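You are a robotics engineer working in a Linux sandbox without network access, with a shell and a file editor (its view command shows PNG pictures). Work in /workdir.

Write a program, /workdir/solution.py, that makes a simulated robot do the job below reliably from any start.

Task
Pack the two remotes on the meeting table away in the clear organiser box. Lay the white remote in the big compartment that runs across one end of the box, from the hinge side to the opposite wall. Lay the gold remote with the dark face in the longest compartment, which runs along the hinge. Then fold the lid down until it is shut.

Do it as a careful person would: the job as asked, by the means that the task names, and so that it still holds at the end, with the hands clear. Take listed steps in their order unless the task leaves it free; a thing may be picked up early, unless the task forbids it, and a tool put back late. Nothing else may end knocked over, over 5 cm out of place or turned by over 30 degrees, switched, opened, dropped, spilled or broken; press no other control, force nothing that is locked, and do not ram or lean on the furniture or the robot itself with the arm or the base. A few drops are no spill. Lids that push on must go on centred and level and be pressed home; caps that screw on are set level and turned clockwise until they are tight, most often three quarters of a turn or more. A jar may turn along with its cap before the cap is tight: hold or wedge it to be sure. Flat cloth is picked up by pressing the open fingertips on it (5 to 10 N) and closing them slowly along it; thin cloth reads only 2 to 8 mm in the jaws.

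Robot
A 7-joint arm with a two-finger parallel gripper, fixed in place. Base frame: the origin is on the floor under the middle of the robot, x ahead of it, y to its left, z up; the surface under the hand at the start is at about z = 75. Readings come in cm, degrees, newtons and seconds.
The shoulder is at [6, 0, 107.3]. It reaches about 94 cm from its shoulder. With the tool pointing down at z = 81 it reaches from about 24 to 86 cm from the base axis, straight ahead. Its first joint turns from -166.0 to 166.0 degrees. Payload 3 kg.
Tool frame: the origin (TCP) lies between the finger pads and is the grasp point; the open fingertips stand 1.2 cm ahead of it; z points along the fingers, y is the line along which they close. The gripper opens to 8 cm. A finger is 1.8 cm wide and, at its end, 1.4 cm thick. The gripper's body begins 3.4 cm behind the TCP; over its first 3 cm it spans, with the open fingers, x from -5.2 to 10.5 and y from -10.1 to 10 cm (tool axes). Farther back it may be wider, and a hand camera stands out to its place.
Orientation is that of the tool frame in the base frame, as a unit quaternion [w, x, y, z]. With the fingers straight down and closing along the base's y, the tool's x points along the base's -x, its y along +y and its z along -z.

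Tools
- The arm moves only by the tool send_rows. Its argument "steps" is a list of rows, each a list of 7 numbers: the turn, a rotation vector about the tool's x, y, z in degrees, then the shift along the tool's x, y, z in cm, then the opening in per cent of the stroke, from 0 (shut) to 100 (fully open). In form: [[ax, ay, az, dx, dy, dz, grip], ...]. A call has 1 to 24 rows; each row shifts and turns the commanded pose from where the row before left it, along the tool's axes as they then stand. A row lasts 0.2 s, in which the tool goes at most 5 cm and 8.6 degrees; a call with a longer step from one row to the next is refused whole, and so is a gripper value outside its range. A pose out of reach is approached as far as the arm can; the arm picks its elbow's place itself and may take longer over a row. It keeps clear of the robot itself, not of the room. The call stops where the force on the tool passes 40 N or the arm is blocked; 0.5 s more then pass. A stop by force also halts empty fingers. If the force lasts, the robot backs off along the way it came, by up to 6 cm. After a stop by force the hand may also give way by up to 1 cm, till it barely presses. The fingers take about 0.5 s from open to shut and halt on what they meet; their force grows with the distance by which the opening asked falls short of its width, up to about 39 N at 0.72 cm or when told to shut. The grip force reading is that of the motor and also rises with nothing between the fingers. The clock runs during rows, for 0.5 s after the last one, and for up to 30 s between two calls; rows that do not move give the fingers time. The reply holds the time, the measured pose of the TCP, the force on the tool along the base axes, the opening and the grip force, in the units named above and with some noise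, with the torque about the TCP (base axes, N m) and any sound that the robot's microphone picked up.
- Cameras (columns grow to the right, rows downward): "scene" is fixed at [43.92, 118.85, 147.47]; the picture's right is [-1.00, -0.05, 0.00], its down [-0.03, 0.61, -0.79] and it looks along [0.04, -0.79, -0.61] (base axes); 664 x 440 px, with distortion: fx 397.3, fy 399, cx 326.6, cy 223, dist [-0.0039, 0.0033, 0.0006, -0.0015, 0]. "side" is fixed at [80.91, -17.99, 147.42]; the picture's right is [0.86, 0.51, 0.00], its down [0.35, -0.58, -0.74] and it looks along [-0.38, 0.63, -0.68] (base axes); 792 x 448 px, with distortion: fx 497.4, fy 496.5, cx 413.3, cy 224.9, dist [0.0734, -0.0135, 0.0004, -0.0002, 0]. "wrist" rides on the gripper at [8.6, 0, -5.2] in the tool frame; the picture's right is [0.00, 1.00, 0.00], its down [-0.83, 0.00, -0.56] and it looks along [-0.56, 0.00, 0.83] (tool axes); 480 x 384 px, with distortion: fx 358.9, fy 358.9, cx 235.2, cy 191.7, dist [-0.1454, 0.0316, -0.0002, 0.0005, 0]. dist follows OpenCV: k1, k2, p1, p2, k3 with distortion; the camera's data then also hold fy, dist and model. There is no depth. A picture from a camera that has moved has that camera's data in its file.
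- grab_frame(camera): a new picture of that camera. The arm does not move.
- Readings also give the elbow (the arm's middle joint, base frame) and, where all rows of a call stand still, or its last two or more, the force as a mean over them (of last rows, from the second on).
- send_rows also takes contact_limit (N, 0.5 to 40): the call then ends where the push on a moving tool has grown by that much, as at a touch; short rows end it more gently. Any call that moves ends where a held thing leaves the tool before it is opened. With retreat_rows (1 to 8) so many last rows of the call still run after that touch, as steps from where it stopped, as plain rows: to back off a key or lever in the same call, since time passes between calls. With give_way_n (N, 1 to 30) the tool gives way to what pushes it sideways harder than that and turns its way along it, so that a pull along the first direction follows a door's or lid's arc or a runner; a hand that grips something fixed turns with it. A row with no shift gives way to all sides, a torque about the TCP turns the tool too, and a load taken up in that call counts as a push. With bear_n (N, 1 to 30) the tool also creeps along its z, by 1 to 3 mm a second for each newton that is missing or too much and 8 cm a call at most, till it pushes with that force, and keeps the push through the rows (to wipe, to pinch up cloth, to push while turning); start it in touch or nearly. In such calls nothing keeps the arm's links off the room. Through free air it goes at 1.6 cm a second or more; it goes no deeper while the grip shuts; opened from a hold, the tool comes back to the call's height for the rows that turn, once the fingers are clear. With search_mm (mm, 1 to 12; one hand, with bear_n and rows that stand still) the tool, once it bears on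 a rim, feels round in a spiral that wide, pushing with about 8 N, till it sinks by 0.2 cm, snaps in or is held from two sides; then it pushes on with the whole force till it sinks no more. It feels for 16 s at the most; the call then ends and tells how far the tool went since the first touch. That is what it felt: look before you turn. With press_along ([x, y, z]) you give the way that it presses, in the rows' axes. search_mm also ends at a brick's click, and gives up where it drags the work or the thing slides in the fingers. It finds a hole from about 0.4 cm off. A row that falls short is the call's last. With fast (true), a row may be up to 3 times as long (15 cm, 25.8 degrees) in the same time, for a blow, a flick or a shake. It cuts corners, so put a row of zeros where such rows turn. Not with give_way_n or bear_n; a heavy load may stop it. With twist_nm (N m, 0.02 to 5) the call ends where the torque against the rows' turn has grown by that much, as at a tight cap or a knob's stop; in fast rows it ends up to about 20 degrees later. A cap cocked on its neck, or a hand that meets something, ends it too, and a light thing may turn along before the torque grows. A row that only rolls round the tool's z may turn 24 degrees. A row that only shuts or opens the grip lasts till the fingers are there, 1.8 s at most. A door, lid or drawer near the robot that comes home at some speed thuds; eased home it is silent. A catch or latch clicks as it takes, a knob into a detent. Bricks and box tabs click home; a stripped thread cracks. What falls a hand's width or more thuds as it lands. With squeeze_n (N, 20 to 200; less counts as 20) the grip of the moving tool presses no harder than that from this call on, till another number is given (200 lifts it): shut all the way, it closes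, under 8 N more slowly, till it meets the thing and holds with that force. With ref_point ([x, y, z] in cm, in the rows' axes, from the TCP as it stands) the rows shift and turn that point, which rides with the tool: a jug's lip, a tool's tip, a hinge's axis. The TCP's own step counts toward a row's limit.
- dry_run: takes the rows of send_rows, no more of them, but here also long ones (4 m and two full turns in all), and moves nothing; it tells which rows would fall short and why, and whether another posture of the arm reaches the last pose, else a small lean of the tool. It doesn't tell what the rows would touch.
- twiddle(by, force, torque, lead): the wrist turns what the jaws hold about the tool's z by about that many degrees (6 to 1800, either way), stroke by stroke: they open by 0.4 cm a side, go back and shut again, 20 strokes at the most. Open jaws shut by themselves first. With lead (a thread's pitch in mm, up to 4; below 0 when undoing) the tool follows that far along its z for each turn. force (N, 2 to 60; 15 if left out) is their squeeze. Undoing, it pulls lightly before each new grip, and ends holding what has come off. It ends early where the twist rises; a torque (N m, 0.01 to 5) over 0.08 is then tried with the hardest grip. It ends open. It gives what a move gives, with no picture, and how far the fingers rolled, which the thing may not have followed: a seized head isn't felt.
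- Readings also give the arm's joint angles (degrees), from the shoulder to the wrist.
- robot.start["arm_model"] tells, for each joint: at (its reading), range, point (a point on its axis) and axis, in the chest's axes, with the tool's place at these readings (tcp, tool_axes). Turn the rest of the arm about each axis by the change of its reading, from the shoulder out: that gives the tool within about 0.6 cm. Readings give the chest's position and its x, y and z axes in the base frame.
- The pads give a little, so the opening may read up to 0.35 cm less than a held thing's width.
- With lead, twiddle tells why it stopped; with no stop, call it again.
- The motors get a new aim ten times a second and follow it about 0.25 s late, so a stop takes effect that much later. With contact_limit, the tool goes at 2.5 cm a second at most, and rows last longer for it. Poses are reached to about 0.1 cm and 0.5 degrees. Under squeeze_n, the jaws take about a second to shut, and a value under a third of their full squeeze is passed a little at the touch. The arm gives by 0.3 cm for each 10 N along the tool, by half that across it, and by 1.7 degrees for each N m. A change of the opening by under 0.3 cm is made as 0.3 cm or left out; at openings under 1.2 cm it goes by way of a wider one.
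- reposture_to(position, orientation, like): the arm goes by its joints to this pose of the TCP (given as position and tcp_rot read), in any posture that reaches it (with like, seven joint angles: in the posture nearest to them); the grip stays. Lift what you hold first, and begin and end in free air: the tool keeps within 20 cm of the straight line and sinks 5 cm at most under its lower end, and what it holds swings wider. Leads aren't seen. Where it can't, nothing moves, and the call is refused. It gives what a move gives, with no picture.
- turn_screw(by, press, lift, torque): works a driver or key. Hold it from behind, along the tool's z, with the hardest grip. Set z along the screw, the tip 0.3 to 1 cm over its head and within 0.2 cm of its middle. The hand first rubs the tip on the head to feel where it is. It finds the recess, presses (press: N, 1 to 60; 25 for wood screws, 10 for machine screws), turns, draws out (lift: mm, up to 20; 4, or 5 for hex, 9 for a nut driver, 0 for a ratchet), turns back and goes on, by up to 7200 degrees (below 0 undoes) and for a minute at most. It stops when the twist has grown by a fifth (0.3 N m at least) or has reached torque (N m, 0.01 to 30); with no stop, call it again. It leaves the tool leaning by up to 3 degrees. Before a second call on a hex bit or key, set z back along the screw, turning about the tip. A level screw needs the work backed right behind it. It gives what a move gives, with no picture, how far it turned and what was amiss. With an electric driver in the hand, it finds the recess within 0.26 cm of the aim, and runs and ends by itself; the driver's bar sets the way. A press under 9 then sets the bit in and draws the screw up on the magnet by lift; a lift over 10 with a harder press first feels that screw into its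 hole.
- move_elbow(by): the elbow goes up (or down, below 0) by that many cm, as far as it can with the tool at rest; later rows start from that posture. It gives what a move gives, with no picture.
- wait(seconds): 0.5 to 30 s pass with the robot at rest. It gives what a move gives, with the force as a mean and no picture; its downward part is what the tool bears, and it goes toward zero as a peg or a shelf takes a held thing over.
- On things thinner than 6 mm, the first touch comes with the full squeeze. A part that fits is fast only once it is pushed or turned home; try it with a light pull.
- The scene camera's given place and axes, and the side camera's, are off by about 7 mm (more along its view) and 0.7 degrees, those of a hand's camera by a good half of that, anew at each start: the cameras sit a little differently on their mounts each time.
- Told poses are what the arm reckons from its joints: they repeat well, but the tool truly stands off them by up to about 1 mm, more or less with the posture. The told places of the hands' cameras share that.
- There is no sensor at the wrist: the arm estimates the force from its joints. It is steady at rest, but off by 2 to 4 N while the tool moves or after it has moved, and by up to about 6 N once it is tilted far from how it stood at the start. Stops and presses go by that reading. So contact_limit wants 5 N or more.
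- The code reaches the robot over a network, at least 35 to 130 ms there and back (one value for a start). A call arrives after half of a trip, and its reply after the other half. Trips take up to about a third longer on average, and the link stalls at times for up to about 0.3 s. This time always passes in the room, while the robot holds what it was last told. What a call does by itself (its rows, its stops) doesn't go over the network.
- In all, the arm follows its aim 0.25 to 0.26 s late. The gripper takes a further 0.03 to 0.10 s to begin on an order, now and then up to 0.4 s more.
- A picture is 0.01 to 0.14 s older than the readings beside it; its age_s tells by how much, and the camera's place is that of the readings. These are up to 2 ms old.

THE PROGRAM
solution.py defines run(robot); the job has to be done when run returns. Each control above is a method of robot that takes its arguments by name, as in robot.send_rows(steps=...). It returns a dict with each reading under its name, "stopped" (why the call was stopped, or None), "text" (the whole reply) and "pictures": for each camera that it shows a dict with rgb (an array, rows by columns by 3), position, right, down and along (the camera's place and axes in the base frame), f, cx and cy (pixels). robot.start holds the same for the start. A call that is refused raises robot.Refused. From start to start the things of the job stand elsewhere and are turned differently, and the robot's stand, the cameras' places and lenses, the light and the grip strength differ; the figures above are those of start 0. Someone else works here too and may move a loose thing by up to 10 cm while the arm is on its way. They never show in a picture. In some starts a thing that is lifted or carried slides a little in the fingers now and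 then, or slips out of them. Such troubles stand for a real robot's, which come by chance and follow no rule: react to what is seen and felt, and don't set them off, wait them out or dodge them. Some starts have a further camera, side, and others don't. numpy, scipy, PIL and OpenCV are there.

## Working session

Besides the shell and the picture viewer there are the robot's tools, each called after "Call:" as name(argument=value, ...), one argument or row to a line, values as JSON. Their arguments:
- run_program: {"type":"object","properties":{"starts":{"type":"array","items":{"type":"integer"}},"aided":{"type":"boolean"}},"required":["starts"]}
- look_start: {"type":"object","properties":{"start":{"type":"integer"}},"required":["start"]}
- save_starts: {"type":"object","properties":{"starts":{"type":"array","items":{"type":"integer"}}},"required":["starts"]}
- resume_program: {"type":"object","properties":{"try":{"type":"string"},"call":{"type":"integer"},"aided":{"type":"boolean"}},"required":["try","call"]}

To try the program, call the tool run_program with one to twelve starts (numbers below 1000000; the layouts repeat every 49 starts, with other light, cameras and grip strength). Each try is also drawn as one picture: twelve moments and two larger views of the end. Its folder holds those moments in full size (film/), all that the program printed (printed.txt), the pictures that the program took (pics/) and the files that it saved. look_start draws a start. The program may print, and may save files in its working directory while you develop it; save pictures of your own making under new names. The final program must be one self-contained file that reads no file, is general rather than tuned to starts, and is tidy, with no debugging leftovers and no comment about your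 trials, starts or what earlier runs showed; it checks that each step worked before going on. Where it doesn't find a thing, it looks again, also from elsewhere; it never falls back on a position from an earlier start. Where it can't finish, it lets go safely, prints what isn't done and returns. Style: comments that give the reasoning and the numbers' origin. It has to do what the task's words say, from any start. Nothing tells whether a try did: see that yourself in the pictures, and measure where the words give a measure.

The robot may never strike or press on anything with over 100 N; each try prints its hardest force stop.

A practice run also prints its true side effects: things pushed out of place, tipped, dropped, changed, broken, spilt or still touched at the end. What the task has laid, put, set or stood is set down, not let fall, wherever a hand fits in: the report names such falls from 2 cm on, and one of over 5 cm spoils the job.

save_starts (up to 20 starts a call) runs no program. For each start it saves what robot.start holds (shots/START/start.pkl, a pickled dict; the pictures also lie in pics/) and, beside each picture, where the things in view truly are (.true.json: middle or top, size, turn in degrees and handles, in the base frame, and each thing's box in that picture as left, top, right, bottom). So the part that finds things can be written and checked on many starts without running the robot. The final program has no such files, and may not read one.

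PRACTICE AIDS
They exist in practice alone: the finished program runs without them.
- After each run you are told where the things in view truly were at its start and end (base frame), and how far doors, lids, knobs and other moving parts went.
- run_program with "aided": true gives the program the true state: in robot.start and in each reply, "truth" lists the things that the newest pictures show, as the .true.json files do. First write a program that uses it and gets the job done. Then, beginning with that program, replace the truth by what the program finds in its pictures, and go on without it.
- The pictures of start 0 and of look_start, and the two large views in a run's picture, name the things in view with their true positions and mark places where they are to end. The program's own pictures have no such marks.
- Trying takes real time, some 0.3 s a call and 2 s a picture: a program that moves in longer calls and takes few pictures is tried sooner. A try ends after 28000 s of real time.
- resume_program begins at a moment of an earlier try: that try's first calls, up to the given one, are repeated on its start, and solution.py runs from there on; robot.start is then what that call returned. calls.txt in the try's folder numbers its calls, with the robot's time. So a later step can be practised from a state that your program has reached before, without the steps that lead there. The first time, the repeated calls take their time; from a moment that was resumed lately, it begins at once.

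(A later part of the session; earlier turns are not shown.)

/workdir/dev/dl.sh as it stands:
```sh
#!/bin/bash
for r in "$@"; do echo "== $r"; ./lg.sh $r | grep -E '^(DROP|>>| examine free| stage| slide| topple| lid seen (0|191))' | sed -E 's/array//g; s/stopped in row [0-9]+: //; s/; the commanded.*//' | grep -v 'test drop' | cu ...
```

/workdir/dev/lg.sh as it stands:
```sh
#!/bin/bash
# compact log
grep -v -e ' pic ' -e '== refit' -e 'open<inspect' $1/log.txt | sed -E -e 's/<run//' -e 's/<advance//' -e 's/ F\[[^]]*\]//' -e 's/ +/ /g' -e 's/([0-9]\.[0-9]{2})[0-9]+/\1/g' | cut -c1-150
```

Call:
run_program(
  starts=[213,214,216,217,218,219,221,223,225,226],
  aided=true,
)

```text
start 213: the program ran to its end; ended at 1010 s after 400 calls; force stops 0; side effects: none; picture: runs/068_start213/film.png
truly, at the start (base frame, cm): white office remote middle [69.2, 58.8, 75.9], turned 76.0 degrees; organiser's left compartment top [58.7, 47.7, 75.2], turned -90.0 degrees; gold remote middle [36.2, 18.4, 75.9], turned 4.0 degrees; organiser's long back compartment top [63.2, 30.8, 75.2], turned -90.0 degrees; organiser lid middle [69.1, 36.0, 90.4], turned to 86.0 degrees (shut 0.0, open 191.0); organiser latch middle [67.0, 36.0, 101.0], turned to 26.0 degrees (shut 0.0, open 80.0); pen barrel middle [56.1, 10.9, 75.6], turned 176.0 degrees
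truly, at the end (base frame, cm): white office remote middle [58.5, 47.7, 76.2], turned -90.0 degrees; organiser's left compartment top [58.8, 47.7, 75.2], turned -90.0 degrees; gold remote middle [62.7, 32.2, 76.1], turned 0.0 degrees; organiser's long back compartment top [63.2, 30.8, 75.2], turned -90.0 degrees; organiser lid middle [58.7, 36.0, 81.3], turned to -0.0 degrees (shut 0.0, open 191.0); organiser latch middle [48.0, 36.0, 80.0], turned to 26.0 degrees (shut 0.0, open 80.0); organiser box middle [58.5, 36.0, 77.7], turned -90.0 degrees; timer key middle [61.6, 30.0, 77.1], slid to -0.0 (shut 0.0, open 0.1); eco key middle [61.6, 30.9, 77.1], slid to -0.0 (shut 0.0, open 0.1); minus key middle [61.8, 28.9, 77.1], slid to -0.0 (shut 0.0, open 0.1); swing key middle [61.6, 31.9, 77.1], slid to -0.0 (shut 0.0, open 0.1); mode key middle [61.6, 33.0, 77.1], slid to -0.0 (shut 0.0, open 0.1); clean key middle [62.7, 30.0, 77.1], slid to -0.0 (shut 0.0, open 0.1); quiet key middle [62.7, 30.9, 77.1], slid to -0.0 (shut 0.0, open 0.1); sleep key middle [62.7, 31.9, 77.1], slid to -0.0 (shut 0.0, open 0.1); fan key middle [62.7, 33.0, 77.1], slid to -0.0 (shut 0.0, open 0.1)
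truly, parts that move: organiser lid turns from 0 (shut) to 191 (open) degrees: 86 at the start, -0 to 86.1 on the way, -0 at the end; organiser latch turns from 0 (shut) to 80 (open) degrees: 26 at the start, 26 to 26 on the way, 26 at the end; minus key slides from 0 (shut) to 1 (open) mm: -0 at the start, -0 to -0 on the way, -0 at the end; power key slides from 0 (shut) to 1 (open) mm: -0 at the start, -0 to -0 on the way, -0 at the end; mode key slides from 0 (shut) to 1 (open) mm: -0 at the start, -0 to -0 on the way, -0 at the end; plus key slides from 0 (shut) to 1 (open) mm: -0 at the start, -0 to -0 on the way, -0 at the end; fan key slides from 0 (shut) to 1 (open) mm: -0 at the start, -0 to -0 on the way, -0 at the end; swing key slides from 0 (shut) to 1 (open) mm: -0 at the start, -0 to -0 on the way, -0 at the end
Mishap: test drop
Mishap: stopped in row 5: the held thing left the tool; the commanded pose is now the measured one
Mishap: stopped in row 5: the held thing left the tool; the commanded pose is now the measured one
Mishap: stopped in row 8: the held thing left the tool; the commanded pose is now the measured one
Mishap: stopped in row 5: the held thing left the tool; the commanded pose is now the measured one
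Mishap: stopped in row 9: the held thing left the tool; the commanded pose is now the measured one
Mishap: stopped in row 5: the held thing left the tool; the commanded pose is now the measured one
Mishap: stopped in row 5: the held thing left the tool; the commanded pose is now the measured one

start 214: the program ran to its end; ended at 185 s after 93 calls; force stops 0; side effects: remote b was dropped, not set down; white office remote was let fall 17 cm into its place; picture: runs/068_start214/film.png
truly, at the start (base frame, cm): white office remote middle [46.3, 70.4, 75.9], turned 36.0 degrees; organiser's left compartment top [58.7, 37.7, 75.2], turned -90.0 degrees; gold remote middle [39.1, 3.6, 75.9], turned 177.0 degrees; organiser's long back compartment top [63.2, 20.8, 75.2], turned -90.0 degrees; organiser lid middle [69.1, 26.0, 90.4], turned to 86.0 degrees (shut 0.0, open 191.0); organiser latch middle [67.0, 26.0, 101.0], turned to 26.0 degrees (shut 0.0, open 80.0)
truly, at the end (base frame, cm): white office remote middle [57.4, 38.3, 76.1], turned -99.0 degrees; organiser's left compartment top [58.6, 37.7, 75.2], turned -90.0 degrees; gold remote middle [64.2, 18.3, 76.1], turned -10.0 degrees; organiser's long back compartment top [63.1, 20.8, 75.2], turned -90.0 degrees; organiser lid middle [58.6, 26.0, 81.3], turned to -0.0 degrees (shut 0.0, open 191.0); organiser latch middle [47.9, 25.9, 80.0], turned to 26.0 degrees (shut 0.0, open 80.0); organiser box middle [58.4, 26.0, 77.7], turned -90.0 degrees; eco key middle [62.8, 17.2, 77.1], slid to -0.0 (shut 0.0, open 0.1); timer key middle [62.6, 16.3, 77.1], slid to -0.0 (shut 0.0, open 0.1); mode key middle [63.2, 19.3, 77.1], slid to -0.0 (shut 0.0, open 0.1); minus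 key middle [62.7, 15.2, 77.1], slid to -0.0 (shut 0.0, open 0.1); sleep key middle [64.1, 18.0, 77.1], slid to -0.0 (shut 0.0, open 0.1); clean key middle [63.8, 16.1, 77.1], slid to -0.0 (shut 0.0, open 0.1); fan key middle [64.3, 19.1, 77.1], slid to -0.0 (shut 0.0, open 0.1); lock key middle [53.3, 37.6, 77.1], slid to -0.0 (shut 0.0, open 0.1); light key middle [54.3, 37.4, 77.1], slid to -0.0 (shut 0.0, open 0.1)
truly, parts that move: organiser lid turns from 0 (shut) to 191 (open) degrees: 86 at the start, -0 to 86 on the way, -0 at the end; organiser latch turns from 0 (shut) to 80 (open) degrees: 26 at the start, 26 to 26 on the way, 26 at the end; minus key slides from 0 (shut) to 1 (open) mm: -0 at the start, -0 to -0 on the way, -0 at the end; plus key slides from 0 (shut) to 1 (open) mm: -0 at the start, -0 to -0 on the way, -0 at the end; turbo key slides from 0 (shut) to 1 (open) mm: -0 at the start, -0 to -0 on the way, -0 at the end; mode key slides from 0 (shut) to 1 (open) mm: -0 at the start, -0 to -0 on the way, -0 at the end; fan key slides from 0 (shut) to 1 (open) mm: -0 at the start, -0 to -0 on the way, -0 at the end; power key slides from 0 (shut) to 1 (open) mm: -0 at the start, -0 to -0 on the way, -0 at the end
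Mishap: test drop
Mishap: stopped in row 20: the held thing left the tool; the commanded pose is now the measured one

start 216: the program ran to its end; ended at 418 s after 183 calls; force stops 0; side effects: none; picture: runs/068_start216/film.png
truly, at the start (base frame, cm): white office remote middle [70.9, 60.7, 75.9], turned -28.0 degrees; organiser's left compartment top [58.7, 42.7, 75.2], turned -90.0 degrees; gold remote middle [39.8, 51.6, 75.9], turned -76.0 degrees; organiser's long back compartment top [63.2, 25.8, 75.2], turned -90.0 degrees; organiser lid middle [69.1, 31.0, 90.4], turned to 86.0 degrees (shut 0.0, open 191.0); organiser latch middle [67.0, 31.0, 101.0], turned to 26.0 degrees (shut 0.0, open 80.0); plus key middle [36.8, 49.9, 76.9], slid to -0.0 (shut 0.0, open 0.1); lock key middle [37.9, 49.9, 76.9], slid to -0.0 (shut 0.0, open 0.1); light key middle [38.8, 50.2, 76.9], slid to -0.0 (shut 0.0, open 0.1); turbo key middle [39.7, 50.4, 76.9], slid to -0.0 (shut 0.0, open 0.1); clean key middle [37.6, 51.0, 76.9], slid to -0.0 (shut 0.0, open 0.1); quiet key middle [38.5, 51.3, 76.9], slid to -0.0 (shut 0.0, open 0.1)
truly, at the end (base frame, cm): white office remote middle [58.6, 42.4, 76.1], turned -90.0 degrees; organiser's left compartment top [58.6, 42.7, 75.2], turned -90.0 degrees; gold remote middle [63.1, 27.3, 76.1], turned 173.0 degrees; organiser's long back compartment top [63.1, 25.8, 75.2], turned -90.0 degrees; organiser lid middle [58.6, 31.0, 81.3], turned to -0.0 degrees (shut 0.0, open 191.0); organiser latch middle [47.9, 31.0, 80.0], turned to 26.0 degrees (shut 0.0, open 80.0); organiser box middle [58.4, 31.0, 77.7], turned -90.0 degrees; power key middle [61.8, 26.6, 77.1], slid to -0.0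 (shut 0.0, open 0.1); fan key middle [63.0, 26.4, 77.1], slid to -0.0 (shut 0.0, open 0.1); plus key middle [62.5, 30.6, 77.1], slid to -0.0 (shut 0.0, open 0.1); mode key middle [64.1, 26.3, 77.1], slid to -0.0 (shut 0.0, open 0.1); swing key middle [64.2, 27.4, 77.1], slid to -0.0 (shut 0.0, open 0.1); timer key middle [64.5, 29.3, 77.1], slid to -0.0 (shut 0.0, open 0.1); lock key middle [54.7, 41.1, 77.1], slid to -0.0 (shut 0.0, open 0.1); minus key middle [64.3, 30.4, 77.1], slid to -0.0 (shut 0.0, open 0.1); light key middle [55.7, 41.1, 77.1], slid to -0.0 (shut 0.0, open 0.1)
truly, parts that move: organiser lid turns from 0 (shut) to 191 (open) degrees: 86 at the start, -0 to 86.7 on the way, -0 at the end; organiser latch turns from 0 (shut) to 80 (open) degrees: 26 at the start, 26 to 26 on the way, 26 at the end; plus key slides from 0 (shut) to 1 (open) mm: -0 at the start, -0 to -0 on the way, -0 at the end; lock key slides from 0 (shut) to 1 (open) mm: -0 at the start, -0 to -0 on the way, -0 at the end; light key slides from 0 (shut) to 1 (open) mm: -0 at the start, -0 to -0 on the way, -0 at the end; turbo key slides from 0 (shut) to 1 (open) mm: -0 at the start, -0 to -0 on the way, -0 at the end; clean key slides from 0 (shut) to 1 (open) mm: -0 at the start, -0 to -0 on the way, -0 at the end; quiet key slides from 0 (shut) to 1 (open) mm: -0 at the start, -0 to -0 on the way, -0 at the end
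Mishap: test drop
Mishap: test drop

start 217: the program ran to its end; ended at 393 s after 170 calls; force stops 0; side effects: none; picture: runs/068_start217/film.png
truly, at the start (base frame, cm): white office remote middle [57.3, 71.3, 75.9], turned -18.0 degrees; organiser's left compartment top [53.7, 42.7, 75.2], turned -90.0 degrees; gold remote middle [37.9, 27.7, 75.9], turned 12.0 degrees; organiser's long back compartment top [58.2, 25.8, 75.2], turned -90.0 degrees; organiser lid middle [64.1, 31.0, 90.4], turned to 86.0 degrees (shut 0.0, open 191.0); organiser latch middle [62.0, 31.0, 101.0], turned to 26.0 degrees (shut 0.0, open 80.0); pen barrel middle [51.2, 5.9, 75.6], turned 176.0 degrees; pen barrel middle [53.8, 2.1, 75.6], turned 146.0 degrees; pen cap middle [56.1, 6.5, 75.8], turned 81.0 degrees
truly, at the end (base frame, cm): white office remote middle [53.7, 42.5, 76.1], turned -90.0 degrees; organiser's left compartment top [53.9, 42.7, 75.2], turned -90.0 degrees; gold remote middle [57.1, 22.3, 76.1], turned -6.0 degrees; organiser's long back compartment top [58.3, 25.8, 75.2], turned -90.0 degrees; organiser lid middle [53.8, 30.9, 81.3], turned to -0.0 degrees (shut 0.0, open 191.0); organiser latch middle [43.1, 31.0, 80.0], turned to 26.0 degrees (shut 0.0, open 80.0); organiser box middle [53.6, 30.9, 77.7], turned -90.0 degrees; mode key middle [56.0, 23.3, 77.1], slid to -0.0 (shut 0.0, open 0.1); swing key middle [55.9, 22.1, 77.1], slid to -0.0 (shut 0.0, open 0.1); eco key middle [55.8, 21.2, 77.1], slid to -0.0 (shut 0.0, open 0.1); timer key middle [55.7, 20.2, 77.1], slid to -0.0 (shut 0.0, open 0.1); minus key middle [55.8, 19.1, 77.1], slid to -0.0 (shut 0.0, open 0.1); fan key middle [57.2, 23.1, 77.1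], slid to -0.0 (shut 0.0, open 0.1); sleep key middle [57.0, 22.0, 77.1], slid to -0.0 (shut 0.0, open 0.1); quiet key middle [56.9, 21.0, 77.1], slid to -0.0 (shut 0.0, open 0.1); clean key middle [56.8, 20.1, 77.1], slid to -0.0 (shut 0.0, open 0.1)
truly, parts that move: organiser lid turns from 0 (shut) to 191 (open) degrees: 86 at the start, -0 to 86.1 on the way, -0 at the end; organiser latch turns from 0 (shut) to 80 (open) degrees: 26 at the start, 26 to 26 on the way, 26 at the end; plus key slides from 0 (shut) to 1 (open) mm: -0 at the start, -0 to -0 on the way, -0 at the end; lock key slides from 0 (shut) to 1 (open) mm: -0 at the start, -0 to -0 on the way, -0 at the end; light key slides from 0 (shut) to 1 (open) mm: -0 at the start, -0 to -0 on the way, -0 at the end; clean key slides from 0 (shut) to 1 (open) mm: -0 at the start, -0 to -0 on the way, -0 at the end; turbo key slides from 0 (shut) to 1 (open) mm: -0 at the start, -0 to -0 on the way, -0 at the end; quiet key slides from 0 (shut) to 1 (open) mm: -0 at the start, -0 to -0 on the way, -0 at the end
Mishap: test drop
Mishap: test drop

start 218: the program ran to its end; ended at 278 s after 131 calls; force stops 0; side effects: remote b was dropped, not set down; white office remote was let fall 8 cm into its place; picture: runs/068_start218/film.png
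truly, at the start (base frame, cm): white office remote middle [37.1, 68.8, 75.9], turned -43.0 degrees; organiser's left compartment top [58.7, 42.7, 75.2], turned -90.0 degrees; gold remote middle [40.1, 44.1, 75.9], turned -81.0 degrees; organiser's long back compartment top [63.2, 25.8, 75.2], turned -90.0 degrees; organiser lid middle [69.1, 31.0, 90.4], turned to 86.0 degrees (shut 0.0, open 191.0); organiser latch middle [67.0, 31.0, 101.0], turned to 26.0 degrees (shut 0.0, open 80.0)
truly, at the end (base frame, cm): white office remote middle [58.2, 43.0, 76.1], turned -87.0 degrees; organiser's left compartment top [58.7, 42.6, 75.2], turned -90.0 degrees; gold remote middle [62.9, 27.4, 76.1], turned 173.0 degrees; organiser's long back compartment top [63.2, 25.8, 75.2], turned -90.0 degrees; organiser lid middle [58.7, 30.9, 81.3], turned to -0.0 degrees (shut 0.0, open 191.0); organiser latch middle [48.0, 30.9, 80.0], turned to 26.0 degrees (shut 0.0, open 80.0); organiser box middle [58.5, 30.9, 77.7], turned -90.0 degrees; power key middle [61.6, 26.7, 77.1], slid to -0.0 (shut 0.0, open 0.1); turbo key middle [61.8, 27.8, 77.1], slid to -0.0 (shut 0.0, open 0.1); fan key middle [62.8, 26.5, 77.1], slid to -0.0 (shut 0.0, open 0.1); sleep key middle [62.9, 27.7, 77.1], slid to -0.0 (shut 0.0, open 0.1); plus key middle [62.4, 30.8, 77.1], slid to -0.0 (shut 0.0, open 0.1); mode key middle [63.9, 26.4, 77.1], slid to -0.0 (shut 0.0, open 0.1); swing key middle [64.0, 27.6, 77.1], slid to -0.0 (shut 0.0, open 0.1); timer key middle [64.3, 29.4, 77.1], slid to -0.0 (shut 0.0, open 0.1); minus key middle [64.1, 30.6, 77.1], slid to -0.0 (shut 0.0, open 0.1)
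truly, parts that move: organiser lid turns from 0 (shut) to 191 (open) degrees: 86 at the start, -0 to 86.2 on the way, -0 at the end; organiser latch turns from 0 (shut) to 80 (open) degrees: 26 at the start, 26 to 26 on the way, 26 at the end; power key slides from 0 (shut) to 1 (open) mm: -0 at the start, -0 to -0 on the way, -0 at the end; fan key slides from 0 (shut) to 1 (open) mm: -0 at the start, -0 to -0 on the way, -0 at the end; plus key slides from 0 (shut) to 1 (open) mm: -0 at the start, -0 to -0 on the way, -0 at the end; mode key slides from 0 (shut) to 1 (open) mm: -0 at the start, -0 to -0 on the way, -0 at the end; minus key slides from 0 (shut) to 1 (open) mm: -0 at the start, -0 to -0 on the way, -0 at the end; turbo key slides from 0 (shut) to 1 (open) mm: -0 at the start, -0 to -0 on the way, -0 at the end
Mishap: test drop
Mishap: test drop

start 219: the program ran to its end; ended at 262 s after 125 calls; force stops 0; side effects: remote b was dropped, not set down; white office remote was let fall 9 cm into its place; picture: runs/068_start219/film.png
truly, at the start (base frame, cm): white office remote middle [36.5, 54.3, 75.9], turned -135.0 degrees; organiser's left compartment top [60.8, 29.3, 75.2], turned -45.0 degrees; gold remote middle [46.4, 9.2, 75.9], turned 33.0 degrees; organiser's long back compartment top [75.9, 20.5, 75.2], turned -45.0 degrees; organiser lid middle [76.4, 28.4, 90.4], turned to 86.0 degrees (shut 0.0, open 191.0); organiser latch middle [75.0, 26.9, 101.0], turned to 26.0 degrees (shut 0.0, open 80.0)
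truly, at the end (base frame, cm): white office remote middle [60.2, 28.5, 76.1], turned -45.0 degrees; organiser's left compartment top [60.8, 29.3, 75.2], turned -45.0 degrees; gold remote middle [77.3, 18.9, 76.1], turned 40.0 degrees; organiser's long back compartment top [75.9, 20.5, 75.2], turned -45.0 degrees; organiser lid middle [69.1, 21.0, 81.3], turned to -0.0 degrees (shut 0.0, open 191.0); organiser latch middle [61.6, 13.4, 80.0], turned to 26.0 degrees (shut 0.0, open 80.0); lock key middle [58.3, 24.8, 77.1], slid to -0.0 (shut 0.0, open 0.1); clean key middle [57.4, 25.7, 77.1], slid to -0.0 (shut 0.0, open 0.1); light key middle [59.1, 25.5, 77.1], slid to -0.0 (shut 0.0, open 0.1); quiet key middle [58.2, 26.4, 77.1], slid to -0.0 (shut 0.0, open 0.1); timer key middle [56.5, 26.6, 77.1], slid to -0.0 (shut 0.0, open 0.1); turbo key middle [59.8, 26.3, 77.1], slid to -0.0 (shut 0.0, open 0.1); eco key middle [57.3, 27.3, 77.1], slid to -0.0 (shut 0.0, open 0.1); sleep key middle [58.9, 27.2, 77.1], slid to -0.0 (shut 0.0, open 0.1); fan key middle [60.5, 27.5, 77.1], slid to -0.0 (shut 0.0, open 0.1); swing key middle [58.0, 28.1, 77.1], slid to -0.0 (shut 0.0, open 0.1)
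truly, parts that move: organiser lid turns from 0 (shut) to 191 (open) degrees: 86 at the start, -0 to 86.1 on the way, -0 at the end; organiser latch turns from 0 (shut) to 80 (open) degrees: 26 at the start, 26 to 26 on the way, 26 at the end; power key slides from 0 (shut) to 1 (open) mm: -0 at the start, -0 to -0 on the way, -0 at the end; plus key slides from 0 (shut) to 1 (open) mm: -0 at the start, -0 to -0 on the way, -0 at the end; fan key slides from 0 (shut) to 1 (open) mm: -0 at the start, -0 to -0 on the way, -0 at the end; mode key slides from 0 (shut) to 1 (open) mm: -0 at the start, -0 to -0 on the way, -0 at the end; minus key slides from 0 (shut) to 1 (open) mm: -0 at the start, -0 to -0 on the way, -0 at the end; turbo key slides from 0 (shut) to 1 (open) mm: -0 at the start, -0 to -0 on the way, -0 at the end
Mishap: test drop
Mishap: test drop

start 221: the program ran to its end; ended at 426 s after 182 calls; force stops 0; side effects: white office remote was let fall 5 cm into its place; picture: runs/068_start221/film.png
truly, at the start (base frame, cm): white office remote middle [2.8, 69.7, 75.9], turned 140.0 degrees; organiser's left compartment top [14.8, 68.2, 75.2], turned -45.0 degrees; gold remote middle [19.7, 27.8, 75.9], turned -153.0 degrees; organiser's long back compartment top [29.9, 59.4, 75.2], turned -45.0 degrees; organiser lid middle [30.5, 67.3, 90.4], turned to 86.0 degrees (shut 0.0, open 191.0); organiser latch middle [29.0, 65.8, 101.0], turned to 26.0 degrees (shut 0.0, open 80.0); minus key middle [3.2, 67.8, 76.9], slid to -0.0 (shut 0.0, open 0.1); power key middle [2.0, 68.8, 76.9], slid to -0.0 (shut 0.0, open 0.1); plus key middle [0.8, 69.7, 76.9], slid to -0.0 (shut 0.0, open 0.1); mode key middle [3.7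, 69.5, 76.9], slid to -0.0 (shut 0.0, open 0.1); fan key middle [2.4, 70.6, 76.9], slid to -0.0 (shut 0.0, open 0.1); swing key middle [4.9, 70.2, 76.9], slid to -0.0 (shut 0.0, open 0.1); sleep key middle [3.9, 71.1, 76.9], slid to -0.0 (shut 0.0, open 0.1); eco key middle [5.6, 71.1, 76.9], slid to -0.0 (shut 0.0, open 0.1); turbo key middle [2.9, 71.9, 76.9], slid to -0.0 (shut 0.0, open 0.1); quiet key middle [4.6, 71.9, 76.9], slid to -0.0 (shut 0.0, open 0.1)
truly, at the end (base frame, cm): white office remote middle [14.9, 68.2, 76.1], turned 135.0 degrees; organiser's left compartment top [14.9, 68.2, 75.2], turned -45.0 degrees; gold remote middle [28.3, 60.4, 76.1], turned -140.0 degrees; organiser's long back compartment top [29.9, 59.4, 75.2], turned -45.0 degrees; organiser lid middle [23.1, 59.9, 81.3], turned to -0.0 degrees (shut 0.0, open 191.0); organiser latch middle [15.6, 52.4, 80.0], turned to 26.0 degrees (shut 0.0, open 80.0); organiser box middle [22.9, 59.7, 77.7], turned -45.0 degrees; power key middle [27.9, 59.0, 77.1], slid to -0.0 (shut 0.0, open 0.1); fan key middle [28.8, 59.7, 77.1], slid to -0.0 (shut 0.0, open 0.1); plus key middle [25.5, 62.3, 77.1], slid to -0.0 (shut 0.0, open 0.1); mode key middle [29.7, 60.5, 77.1], slid to -0.0 (shut 0.0, open 0.1); minus key middle [26.8, 63.5, 77.1], slid to -0.0 (shut 0.0, open 0.1); minus key middle [15.2, 66.3, 77.1], slid to -0.0 (shut 0.0, open 0.1); power key middle [14.1, 67.3, 77.1], slid to -0.0 (shut 0.0, open 0.1); mode key middle [15.9, 67.9, 77.1], slid to -0.0 (shut 0.0, open 0.1); plus key middle [13.0, 68.4, 77.1], slid to -0.0 (shut 0.0, open 0.1)
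truly, parts that move: organiser lid turns from 0 (shut) to 191 (open) degrees: 86 at the start, -0 to 86.1 on the way, -0 at the end; organiser latch turns from 0 (shut) to 80 (open) degrees: 26 at the start, 26 to 26 on the way, 26 at the end; minus key slides from 0 (shut) to 1 (open) mm: -0 at the start, -0 to -0 on the way, -0 at the end; power key slides from 0 (shut) to 1 (open) mm: -0 at the start, -0 to -0 on the way, -0 at the end; plus key slides from 0 (shut) to 1 (open) mm: -0 at the start, -0 to -0 on the way, -0 at the end; mode key slides from 0 (shut) to 1 (open) mm: -0 at the start, -0 to -0 on the way, -0 at the end; fan key slides from 0 (shut) to 1 (open) mm: -0 at the start, -0 to -0 on the way, -0 at the end; swing key slides from 0 (shut) to 1 (open) mm: -0 at the start, -0 to -0 on the way, -0 at the end
Mishap: test drop
Mishap: test drop

start 223: the program ran to its end; ended at 216 s after 103 calls; force stops 0; side effects: remote b was dropped, not set down; remote d was dropped, not set down; white office remote was let fall 11 cm into its place; gold remote was let fall 10 cm into its place; picture: runs/068_start223/film.png
truly, at the start (base frame, cm): white office remote middle [93.8, 15.7, 75.9], turned 102.0 degrees; organiser's left compartment top [75.3, -14.8, 75.2], turned -135.0 degrees; gold remote middle [49.2, -14.0, 75.9], turned -53.0 degrees; organiser's long back compartment top [66.5, -29.9, 75.2], turned -135.0 degrees; organiser lid middle [74.3, -30.5, 90.4], turned to 86.0 degrees (shut 0.0, open 191.0); organiser latch middle [72.8, -29.0, 101.0], turned to 26.0 degrees (shut 0.0, open 80.0); minus key middle [46.0, -15.3, 76.9], slid to -0.0 (shut 0.0, open 0.1); plus key middle [47.1, -16.7, 76.9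], slid to -0.0 (shut 0.0, open 0.1); mode key middle [49.2, -12.6, 76.9], slid to -0.0 (shut 0.0, open 0.1); fan key middle [49.9, -13.5, 76.9], slid to -0.0 (shut 0.0, open 0.1); power key middle [50.6, -14.4, 76.9], slid to -0.0 (shut 0.0, open 0.1)
truly, at the end (base frame, cm): white office remote middle [74.2, -15.2, 76.1], turned 53.0 degrees; organiser's left compartment top [75.3, -14.8, 75.2], turned -135.0 degrees; gold remote middle [65.8, -33.4, 76.3], turned 137.0 degrees; organiser's long back compartment top [66.5, -29.9, 75.2], turned -135.0 degrees; organiser lid middle [67.0, -23.1, 81.3], turned to -0.0 degrees (shut 0.0, open 191.0); organiser latch middle [59.4, -15.5, 80.0], turned to 26.0 degrees (shut 0.0, open 80.0); organiser box middle [66.8, -22.9, 77.7], turned -135.0 degrees; minus key middle [72.3, -15.7, 77.1], slid to -0.0 (shut 0.0, open 0.1); power key middle [73.2, -14.5, 77.1], slid to -0.0 (shut 0.0, open 0.1); mode key middle [74.0, -16.2, 77.1], slid to -0.0 (shut 0.0, open 0.1); battery cover middle [63.3, -36.1, 77.1], slid to 0.0 (shut 0.0, open 5.4); plus key middle [74.1, -13.3, 77.1], slid to -0.0 (shut 0.0, open 0.1); swing key middle [74.9, -17.3, 77.1], slid to -0.0 (shut 0.0, open 0.1); fan key middle [75.1, -14.7, 77.1], slid to -0.0 (shut 0.0, open 0.1); sleep key middle [75.6, -16.3, 77.1], slid to -0.0 (shut 0.0, open 0.1); eco key middle [75.7, -17.9, 77.1], slid to -0.0 (shut 0.0, open 0.1)
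truly, parts that move: organiser lid turns from 0 (shut) to 191 (open) degrees: 86 at the start, -0 to 86.1 on the way, -0 at the end; organiser latch turns from 0 (shut) to 80 (open) degrees: 26 at the start, 26 to 26 on the way, 26 at the end; minus key slides from 0 (shut) to 1 (open) mm: -0 at the start, -0 to -0 on the way, -0 at the end; plus key slides from 0 (shut) to 1 (open) mm: -0 at the start, -0 to -0 on the way, -0 at the end; mode key slides from 0 (shut) to 1 (open) mm: -0 at the start, -0 to -0 on the way, -0 at the end; fan key slides from 0 (shut) to 1 (open) mm: -0 at the start, -0 to -0 on the way, -0 at the end; power key slides from 0 (shut) to 1 (open) mm: -0 at the start, -0 to -0 on the way, -0 at the end; turbo key slides from 0 (shut) to 1 (open) mm: -0 at the start, -0 to -0 on the way, -0 at the end
Mishap: test drop
Mishap: test drop

start 225: the program ran to its end; ended at 324 s after 157 calls; force stops 0; side effects: white office remote was let fall 5 cm into its place; gold remote was let fall 4 cm into its place; picture: runs/068_start225/film.png
truly, at the start (base frame, cm): white office remote middle [38.3, 46.5, 75.9], turned -7.0 degrees; organiser's left compartment top [53.7, 42.7, 75.2], turned -90.0 degrees; gold remote middle [34.7, 26.9, 75.9], turned 45.0 degrees; organiser's long back compartment top [58.2, 25.8, 75.2], turned -90.0 degrees; organiser lid middle [64.1, 31.0, 90.4], turned to 86.0 degrees (shut 0.0, open 191.0); organiser latch middle [62.0, 31.0, 101.0], turned to 26.0 degrees (shut 0.0, open 80.0); minus key middle [36.4, 23.9, 76.9], slid to -0.0 (shut 0.0, open 0.1); timer key middle [35.5, 24.5, 76.9], slid to -0.0 (shut 0.0, open 0.1); eco key middle [34.8, 25.2, 76.9], slid to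 -0.0 (shut 0.0, open 0.1); clean key middle [36.3, 25.3, 76.9], slid to -0.0 (shut 0.0, open 0.1); plus key middle [37.7, 25.2, 76.9], slid to -0.0 (shut 0.0, open 0.1); swing key middle [34.1, 25.8, 76.9], slid to -0.0 (shut 0.0, open 0.1); quiet key middle [35.6, 26.0, 76.9], slid to -0.0 (shut 0.0, open 0.1); lock key middle [37.1, 26.1, 76.9], slid to -0.0 (shut 0.0, open 0.1); sleep key middle [35.0, 26.6, 76.9], slid to -0.0 (shut 0.0, open 0.1); light key middle [36.4, 26.8, 76.9], slid to -0.0 (shut 0.0, open 0.1)
truly, at the end (base frame, cm): white office remote middle [53.9, 42.6, 76.1], turned -90.0 degrees; organiser's left compartment top [53.7, 42.7, 75.2], turned -90.0 degrees; gold remote middle [58.1, 29.8, 76.1], turned -5.0 degrees; organiser's long back compartment top [58.1, 25.8, 75.2], turned -90.0 degrees; organiser lid middle [53.7, 31.0, 81.3], turned to -0.0 degrees (shut 0.0, open 191.0); organiser latch middle [43.0, 31.0, 80.0], turned to 26.0 degrees (shut 0.0, open 80.0); organiser box middle [53.4, 31.0, 77.7], turned -90.0 degrees; minus key middle [57.0, 26.6, 77.1], slid to -0.0 (shut 0.0, open 0.1); swing key middle [57.0, 29.7, 77.1], slid to -0.0 (shut 0.0, open 0.1); mode key middle [57.1, 30.8, 77.1], slid to -0.0 (shut 0.0, open 0.1); plus key middle [58.8, 26.5, 77.1], slid to -0.0 (shut 0.0, open 0.1); fan key middle [58.2, 30.7, 77.1], slid to -0.0 (shut 0.0, open 0.1); power key middle [59.4, 30.6, 77.1], slid to -0.0 (shut 0.0, open 0.1); lock key middle [49.9, 41.3, 77.1], slid to -0.0 (shut 0.0, open 0.1); light key middle [51.0, 41.3, 77.1], slid to -0.0 (shut 0.0, open 0.1); turbo key middle [52.1, 41.3, 77.1], slid to -0.0 (shut 0.0, open 0.1)
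truly, parts that move: organiser lid turns from 0 (shut) to 191 (open) degrees: 86 at the start, -0 to 86.2 on the way, -0 at the end; organiser latch turns from 0 (shut) to 80 (open) degrees: 26 at the start, 26 to 26 on the way, 26 at the end; minus key slides from 0 (shut) to 1 (open) mm: -0 at the start, -0 to -0 on the way, -0 at the end; timer key slides from 0 (shut) to 1 (open) mm: -0 at the start, -0 to -0 on the way, -0 at the end; eco key slides from 0 (shut) to 1 (open) mm: -0 at the start, -0 to -0 on the way, -0 at the end; clean key slides from 0 (shut) to 1 (open) mm: -0 at the start, -0 to -0 on the way, -0 at the end; plus key slides from 0 (shut) to 1 (open) mm: -0 at the start, -0 to -0 on the way, -0 at the end; swing key slides from 0 (shut) to 1 (open) mm: -0 at the start, -0 to -0 on the way, -0 at the end
Mishap: test drop
Mishap: test drop

start 226: the program ran to its end; ended at 446 s after 189 calls; force stops 0; side effects: gold remote was let fall 4 cm into its place; picture: runs/068_start226/film.png
truly, at the start (base frame, cm): white office remote middle [44.2, 61.8, 75.9], turned -2.0 degrees; organiser's left compartment top [58.7, 42.7, 75.2], turned -90.0 degrees; gold remote middle [38.0, 36.8, 75.9], turned 117.0 degrees; organiser's long back compartment top [63.2, 25.8, 75.2], turned -90.0 degrees; organiser lid middle [69.1, 31.0, 90.4], turned to 86.0 degrees (shut 0.0, open 191.0)
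truly, at the end (base frame, cm): white office remote middle [59.1, 42.5, 76.1], turned 93.0 degrees; organiser's left compartment top [58.8, 42.6, 75.2], turned -90.0 degrees; gold remote middle [61.8, 27.8, 76.1], turned -173.0 degrees; organiser's long back compartment top [63.2, 25.7, 75.2], turned -90.0 degrees; organiser lid middle [58.7, 30.9, 81.3], turned to -0.0 degrees (shut 0.0, open 191.0); organiser latch middle [48.1, 30.9, 80.0], turned to 26.0 degrees (shut 0.0, open 80.0); organiser box middle [58.5, 30.9, 77.7], turned -90.0 degrees; power key middle [60.8, 26.9, 77.1], slid to -0.0 (shut 0.0, open 0.1); turbo key middle [60.6, 28.0, 77.1], slid to -0.0 (shut 0.0, open 0.1); plus key middle [60.5, 31.0, 77.1], slid to -0.0 (shut 0.0, open 0.1); fan key middle [61.9, 27.0, 77.1], slid to -0.0 (shut 0.0, open 0.1); mode key middle [63.1, 27.1, 77.1], slid to -0.0 (shut 0.0, open 0.1); minus key middle [62.3, 31.2, 77.1], slid to -0.0 (shut 0.0, open 0.1); minus key middle [57.9, 40.9, 77.1], slid to -0.0 (shut 0.0, open 0.1); power key middle [57.9, 42.4, 77.1], slid to -0.0 (shut 0.0, open 0.1); mode key middle [59.6, 41.6, 77.1], slid to -0.0 (shut 0.0, open 0.1)
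truly, parts that move: organiser lid turns from 0 (shut) to 191 (open) degrees: 86 at the start, -0 to 86.3 on the way, -0 at the end; organiser latch turns from 0 (shut) to 80 (open) degrees: 26 at the start, 26 to 26 on the way, 26 at the end; mode key slides from 0 (shut) to 1 (open) mm: -0 at the start, -0 to -0 on the way, -0 at the end; minus key slides from 0 (shut) to 1 (open) mm: -0 at the start, -0 to -0 on the way, -0 at the end; fan key slides from 0 (shut) to 1 (open) mm: -0 at the start, -0 to -0 on the way, -0 at the end; plus key slides from 0 (shut) to 1 (open) mm: -0 at the start, -0 to -0 on the way, -0 at the end; power key slides from 0 (shut) to 1 (open) mm: -0 at the start, -0 to -0 on the way, -0 at the end; timer key slides from 0 (shut) to 1 (open) mm: -0 at the start, -0 to -0 on the way, -0 at the end
Mishap: test drop
Mishap: stopped in row 5: the held thing left the tool; the commanded pose is now the measured one
Mishap: stopped in row 14: the held thing left the tool; the commanded pose is now the measured one
Mishap: test drop
```

```bash
cd /workdir/dev; N=30 ./dl.sh ../runs/068_start213; ./lg.sh ../runs/068_start213 | grep -B3 -A1 'held thing' | grep -v -e '^>>' -e '^--' | sed -E 's/ q\[[^]]*\]//; s/ box \[[^]]*\] [0-9]+//' | cut -c1-110 | head -48; N=6 ./dl.sh ../runs/068_start22[36] ../runs/068_start21[67]
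```

```text
== ../runs/068_start213
 slide [ 5.82 -0.22 1.44] [-0.34 0. -0.94] [-9.98 4.04 0. ]
DROP white [-2.05 16.48 86.88]
 examine free white 0.89 (([-1.27, 26.62, 76.99]), ([0.02, 0.01, 1. ])) BACK
 stage False 10.0 1.0 [-15. 21.35 76.78] [ 0. -0.17 -0.98] 33.39
 examine free white 0.95 (([-14.9 , 15.15, 76.73]), ([0.01, 0.02, 1. ])) BACK
 stage False 0.0 1.0 [-12.25 27. 76.4 ] [ 0. 0. -1.] 36.74
>> Mishap: the held thing left the tool
 examine free white 0.94 (([-15.19, 16.1 , 76.72]), ([0.01, 0.02, 1. ])) BACK
 stage False 0.0 1.0 [-12.25 27. 76.4 ] [ 0. 0. -1.] 37.24
 examine free white 0.90 (([-5.89, 26.78, 77. ]), ([ 0.02, -0. , 1. ])) BACK
 stage False 0.0 1.0 [-15. 21.25 76.4 ] [ 0. 0. -1.] 36.74
>> Mishap: the held thing left the tool
 examine free white 0.90 (([-6.16, 27.24, 76.96]), ([ 0.03, -0. , 1. ])) BACK
>> Mishap: the held thing left the tool
 examine free white 0.87 (([ 0.05, 11.76, 77.34]), ([0.04, 0.13, 0.99])) BACK
>> Mishap: the held thing left the tool
 examine free white 0.87 (([ 0.05, 11.78, 77.33]), ([0.04, 0.12, 0.99])) BACK
>> Mishap: the held thing left the tool
 examine free white 0.87 (([ 0.07, 11.82, 77.33]), ([0.04, 0.12, 0.99])) BACK
>> Mishap: the held thing left the tool
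 examine free white 0.87 (([ 0.07, 11.82, 77.24]), ([0.04, 0.12, 0.99])) BACK
>> Mishap: the held thing left the tool
 examine free white 0.88 (([ 0.07, 11.79, 77.25]), ([0.04, 0.12, 0.99])) BACK
 examine free white 0.88 (([ 0.09, 11.79, 77.28]), ([0.03, 0.12, 0.99])) BACK
 lid seen 0.0
#110 t282.1 open<take<stage n1 p[43.29, 57.38, 76.38] w4.89 
 lid 86.0 | [-14.9 14.9 76.1] -88 180 | [-22.2 -17.6 75.9] 94 0
 grip 1.0 1.6 6.9 [ 6.23 0. -0.43] 
#112 t283.9 back_off<take<stage n5 p[43.28, 57.34, 82.83] w0.0 stopped in row 5: the held thing left the tool;
 lid 86.0 | [-15.2 15.9 76. ] -90 180 | [-22.2 -17.6 75.9] 94 0
#113 t284.8 open<recover n1 p[43.28, 57.36, 82.82] w0.0 
#164 t440.8 open<take<stage n1 p[46.07, 62.92, 76.45] w4.89 
 lid 86.0 | [-5.9 26.8 76. ] -1 180 | [-22.2 -17.6 75.9] 94 0
 grip 1.0 1.6 6.9 [ 6.25 0. -0.33] 
#166 t442.5 back_off<take<stage n5 p[46.08, 62.97, 82.75] w0.0 stopped in row 5: the held thing left the tool;
 lid 86.0 | [-6.2 27.3 76. ] -1 180 | [-22.2 -17.6 75.9] 94 0
#167 t443.4 open<recover n1 p[46.06, 62.99, 82.76] w0.0 
#196 t514.0 go<go<pack n11 p[52.05, 47.62, 85.8] w4.89 
 lid 86.0 | [-0.1 11.6 84.2] 0 169 | [-22.2 -17.6 75.9] 94 0
 in hand 0.96 [-0.03 0. 0.07] [-0. 0.66 0. ]
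#198 t516.2 feel<pack n13 p[52.29, 47.61, 82.27] w0.0 stopped in row 8: the held thing left the tool; the comm
 lid 86.0 | [-0. 11.7 76.2] 0 180 | [-22.2 -17.6 75.9] 94 0
#199 t517.0 open<recover n1 p[52.27, 47.61, 82.28] w0.0 
#227 t598.5 open<take<pack n1 p[35.82, 24.2, 76.41] w4.63 
 lid 86.0 | [-0. 11.7 76.2] 0 180 | [-22.2 -17.7 75.9] 94 0
 grip 1.0 1.6 6.7 [ 5.56 0. -0.38] 
#229 t600.3 back_off<take<pack n5 p[35.75, 24.32, 82.66] w0.0 stopped in row 5: the held thing left the tool; 
 lid 86.0 | [-0. 11.7 76.2] 0 180 | [-22.2 -17.5 75.9] 94 0
#230 t601.1 open<recover n1 p[35.75, 24.31, 82.67] w0.0 
 boxcheck 1.11 1.11
 boxcheck 1.15 1.15
 in hand 0.99 [-0. 0. 0.] [ 0. 0.18 -0. ]
#263 t684.8 go<pack n22 p[37.12, 40.42, 84.68] w0.0 stopped in row 9: the held thing left the tool; the comman
 lid 86.0 | [-0. 11.7 76.2] 0 180 | [-19.8 -3.9 75.9] 108 0
#264 t685.6 open<recover n1 p[37.11, 40.41, 84.67] w0.0 
#289 t764.0 feel<take<pack n7 p[36.73, 37.78, 76.39] w6.71 
#290 t765.5 open<take<pack n1 p[36.74, 37.77, 76.39] w4.63 
 grip 1.0 1.6 6.7 [ 5.66 0. -0.42] 
#292 t767.3 back_off<take<pack n5 p[36.73, 37.73, 82.03] w0.0 stopped in row 5: the held thing left the tool; 
 lid 86.0 | [-0. 11.7 76.2] 0 180 | [-19.7 -4. 75.9] 108 0
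#293 t768.1 open<recover n1 p[36.73, 37.73, 82.03] w0.0 
#322 t852.0 open<take<pack n1 p[36.8, 37.68, 76.44] w4.63 
 lid 86.0 | [-0. 11.7 76.2] 0 180 | [-19.8 -4. 75.9] 108 0
 grip 1.0 1.6 6.7 [ 5.63 0. -0.33] 
#324 t854.0 back_off<take<pack n5 p[36.8, 37.67, 82.92] w0.62 stopped in row 5: the held thing left the tool; 
 lid 86.0 | [-0. 11.7 76.2] 0 180 | [-20. -3.1 75.9] 109 0
#325 t854.9 open<recover n1 p[36.82, 37.68, 82.91] w0.0 
== ../runs/068_start223
DROP white [-0.2 11.67 87.83]
DROP gold [-0.45 -6.54 88.76]
 examine free gold 0.75 (([ 6.64, -7.96, 77.14]), ([-0.02, 0.12, 0.99])) BACK
 lid seen 0.0
== ../runs/068_start226
DROP white [-3.45 15.78 85.69]
 examine free white 0.86 (([-2.98, 12.99, 80.63]), ([ 0.39, -0.27, 0.88])) 
>> Mishap: the held thing left the tool
 examine free white 0.87 (([-3.53, 13.15, 80.76]), ([ 0.41, -0.23, 0.88])) 
>> Mishap: the held thing left the tool
 examine free gold 0.77 (([-20.63, 5.89, 77.01]), ([0.05, 0.04, 1. ])) 
== ../runs/068_start216
 slide [-7.18 -0.64 1.68] [-0.5 -0.15 -0.85] [-13.99 -2.06 0. ]
DROP white [-4.69 13.98 86.79]
 examine free white 0.91 (([-4.97, 13.94, 82.36]), ([0. , 0.01, 1. ])) 
 examine free gold 0.77 (([-18.76, 20.65, 76.94]), ([-0.07, -0.06, 1. ])) 
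DROP gold [-5.46 -3.4 87.92]
 examine free gold 0.76 (([-4.94, -2.83, 82.45]), ([ 0.02, -0.11, 0.99])) 
== ../runs/068_start217
DROP white [-6.62 16.6 86.96]
 examine free white 0.89 (([-6.72, 16.82, 82.43]), ([0. , 0.04, 1. ])) 
DROP gold [-6.9 -5.95 87.85]
 examine free gold 0.84 (([-6.05, -5.89, 82.38]), ([-0.02, 0.11, 0.99])) 
 examine free gold 0.83 (([ 3.52, -8.48, 77.3 ]), ([-0.02, 0.12, 0.99])) 
 lid seen 0.0
```

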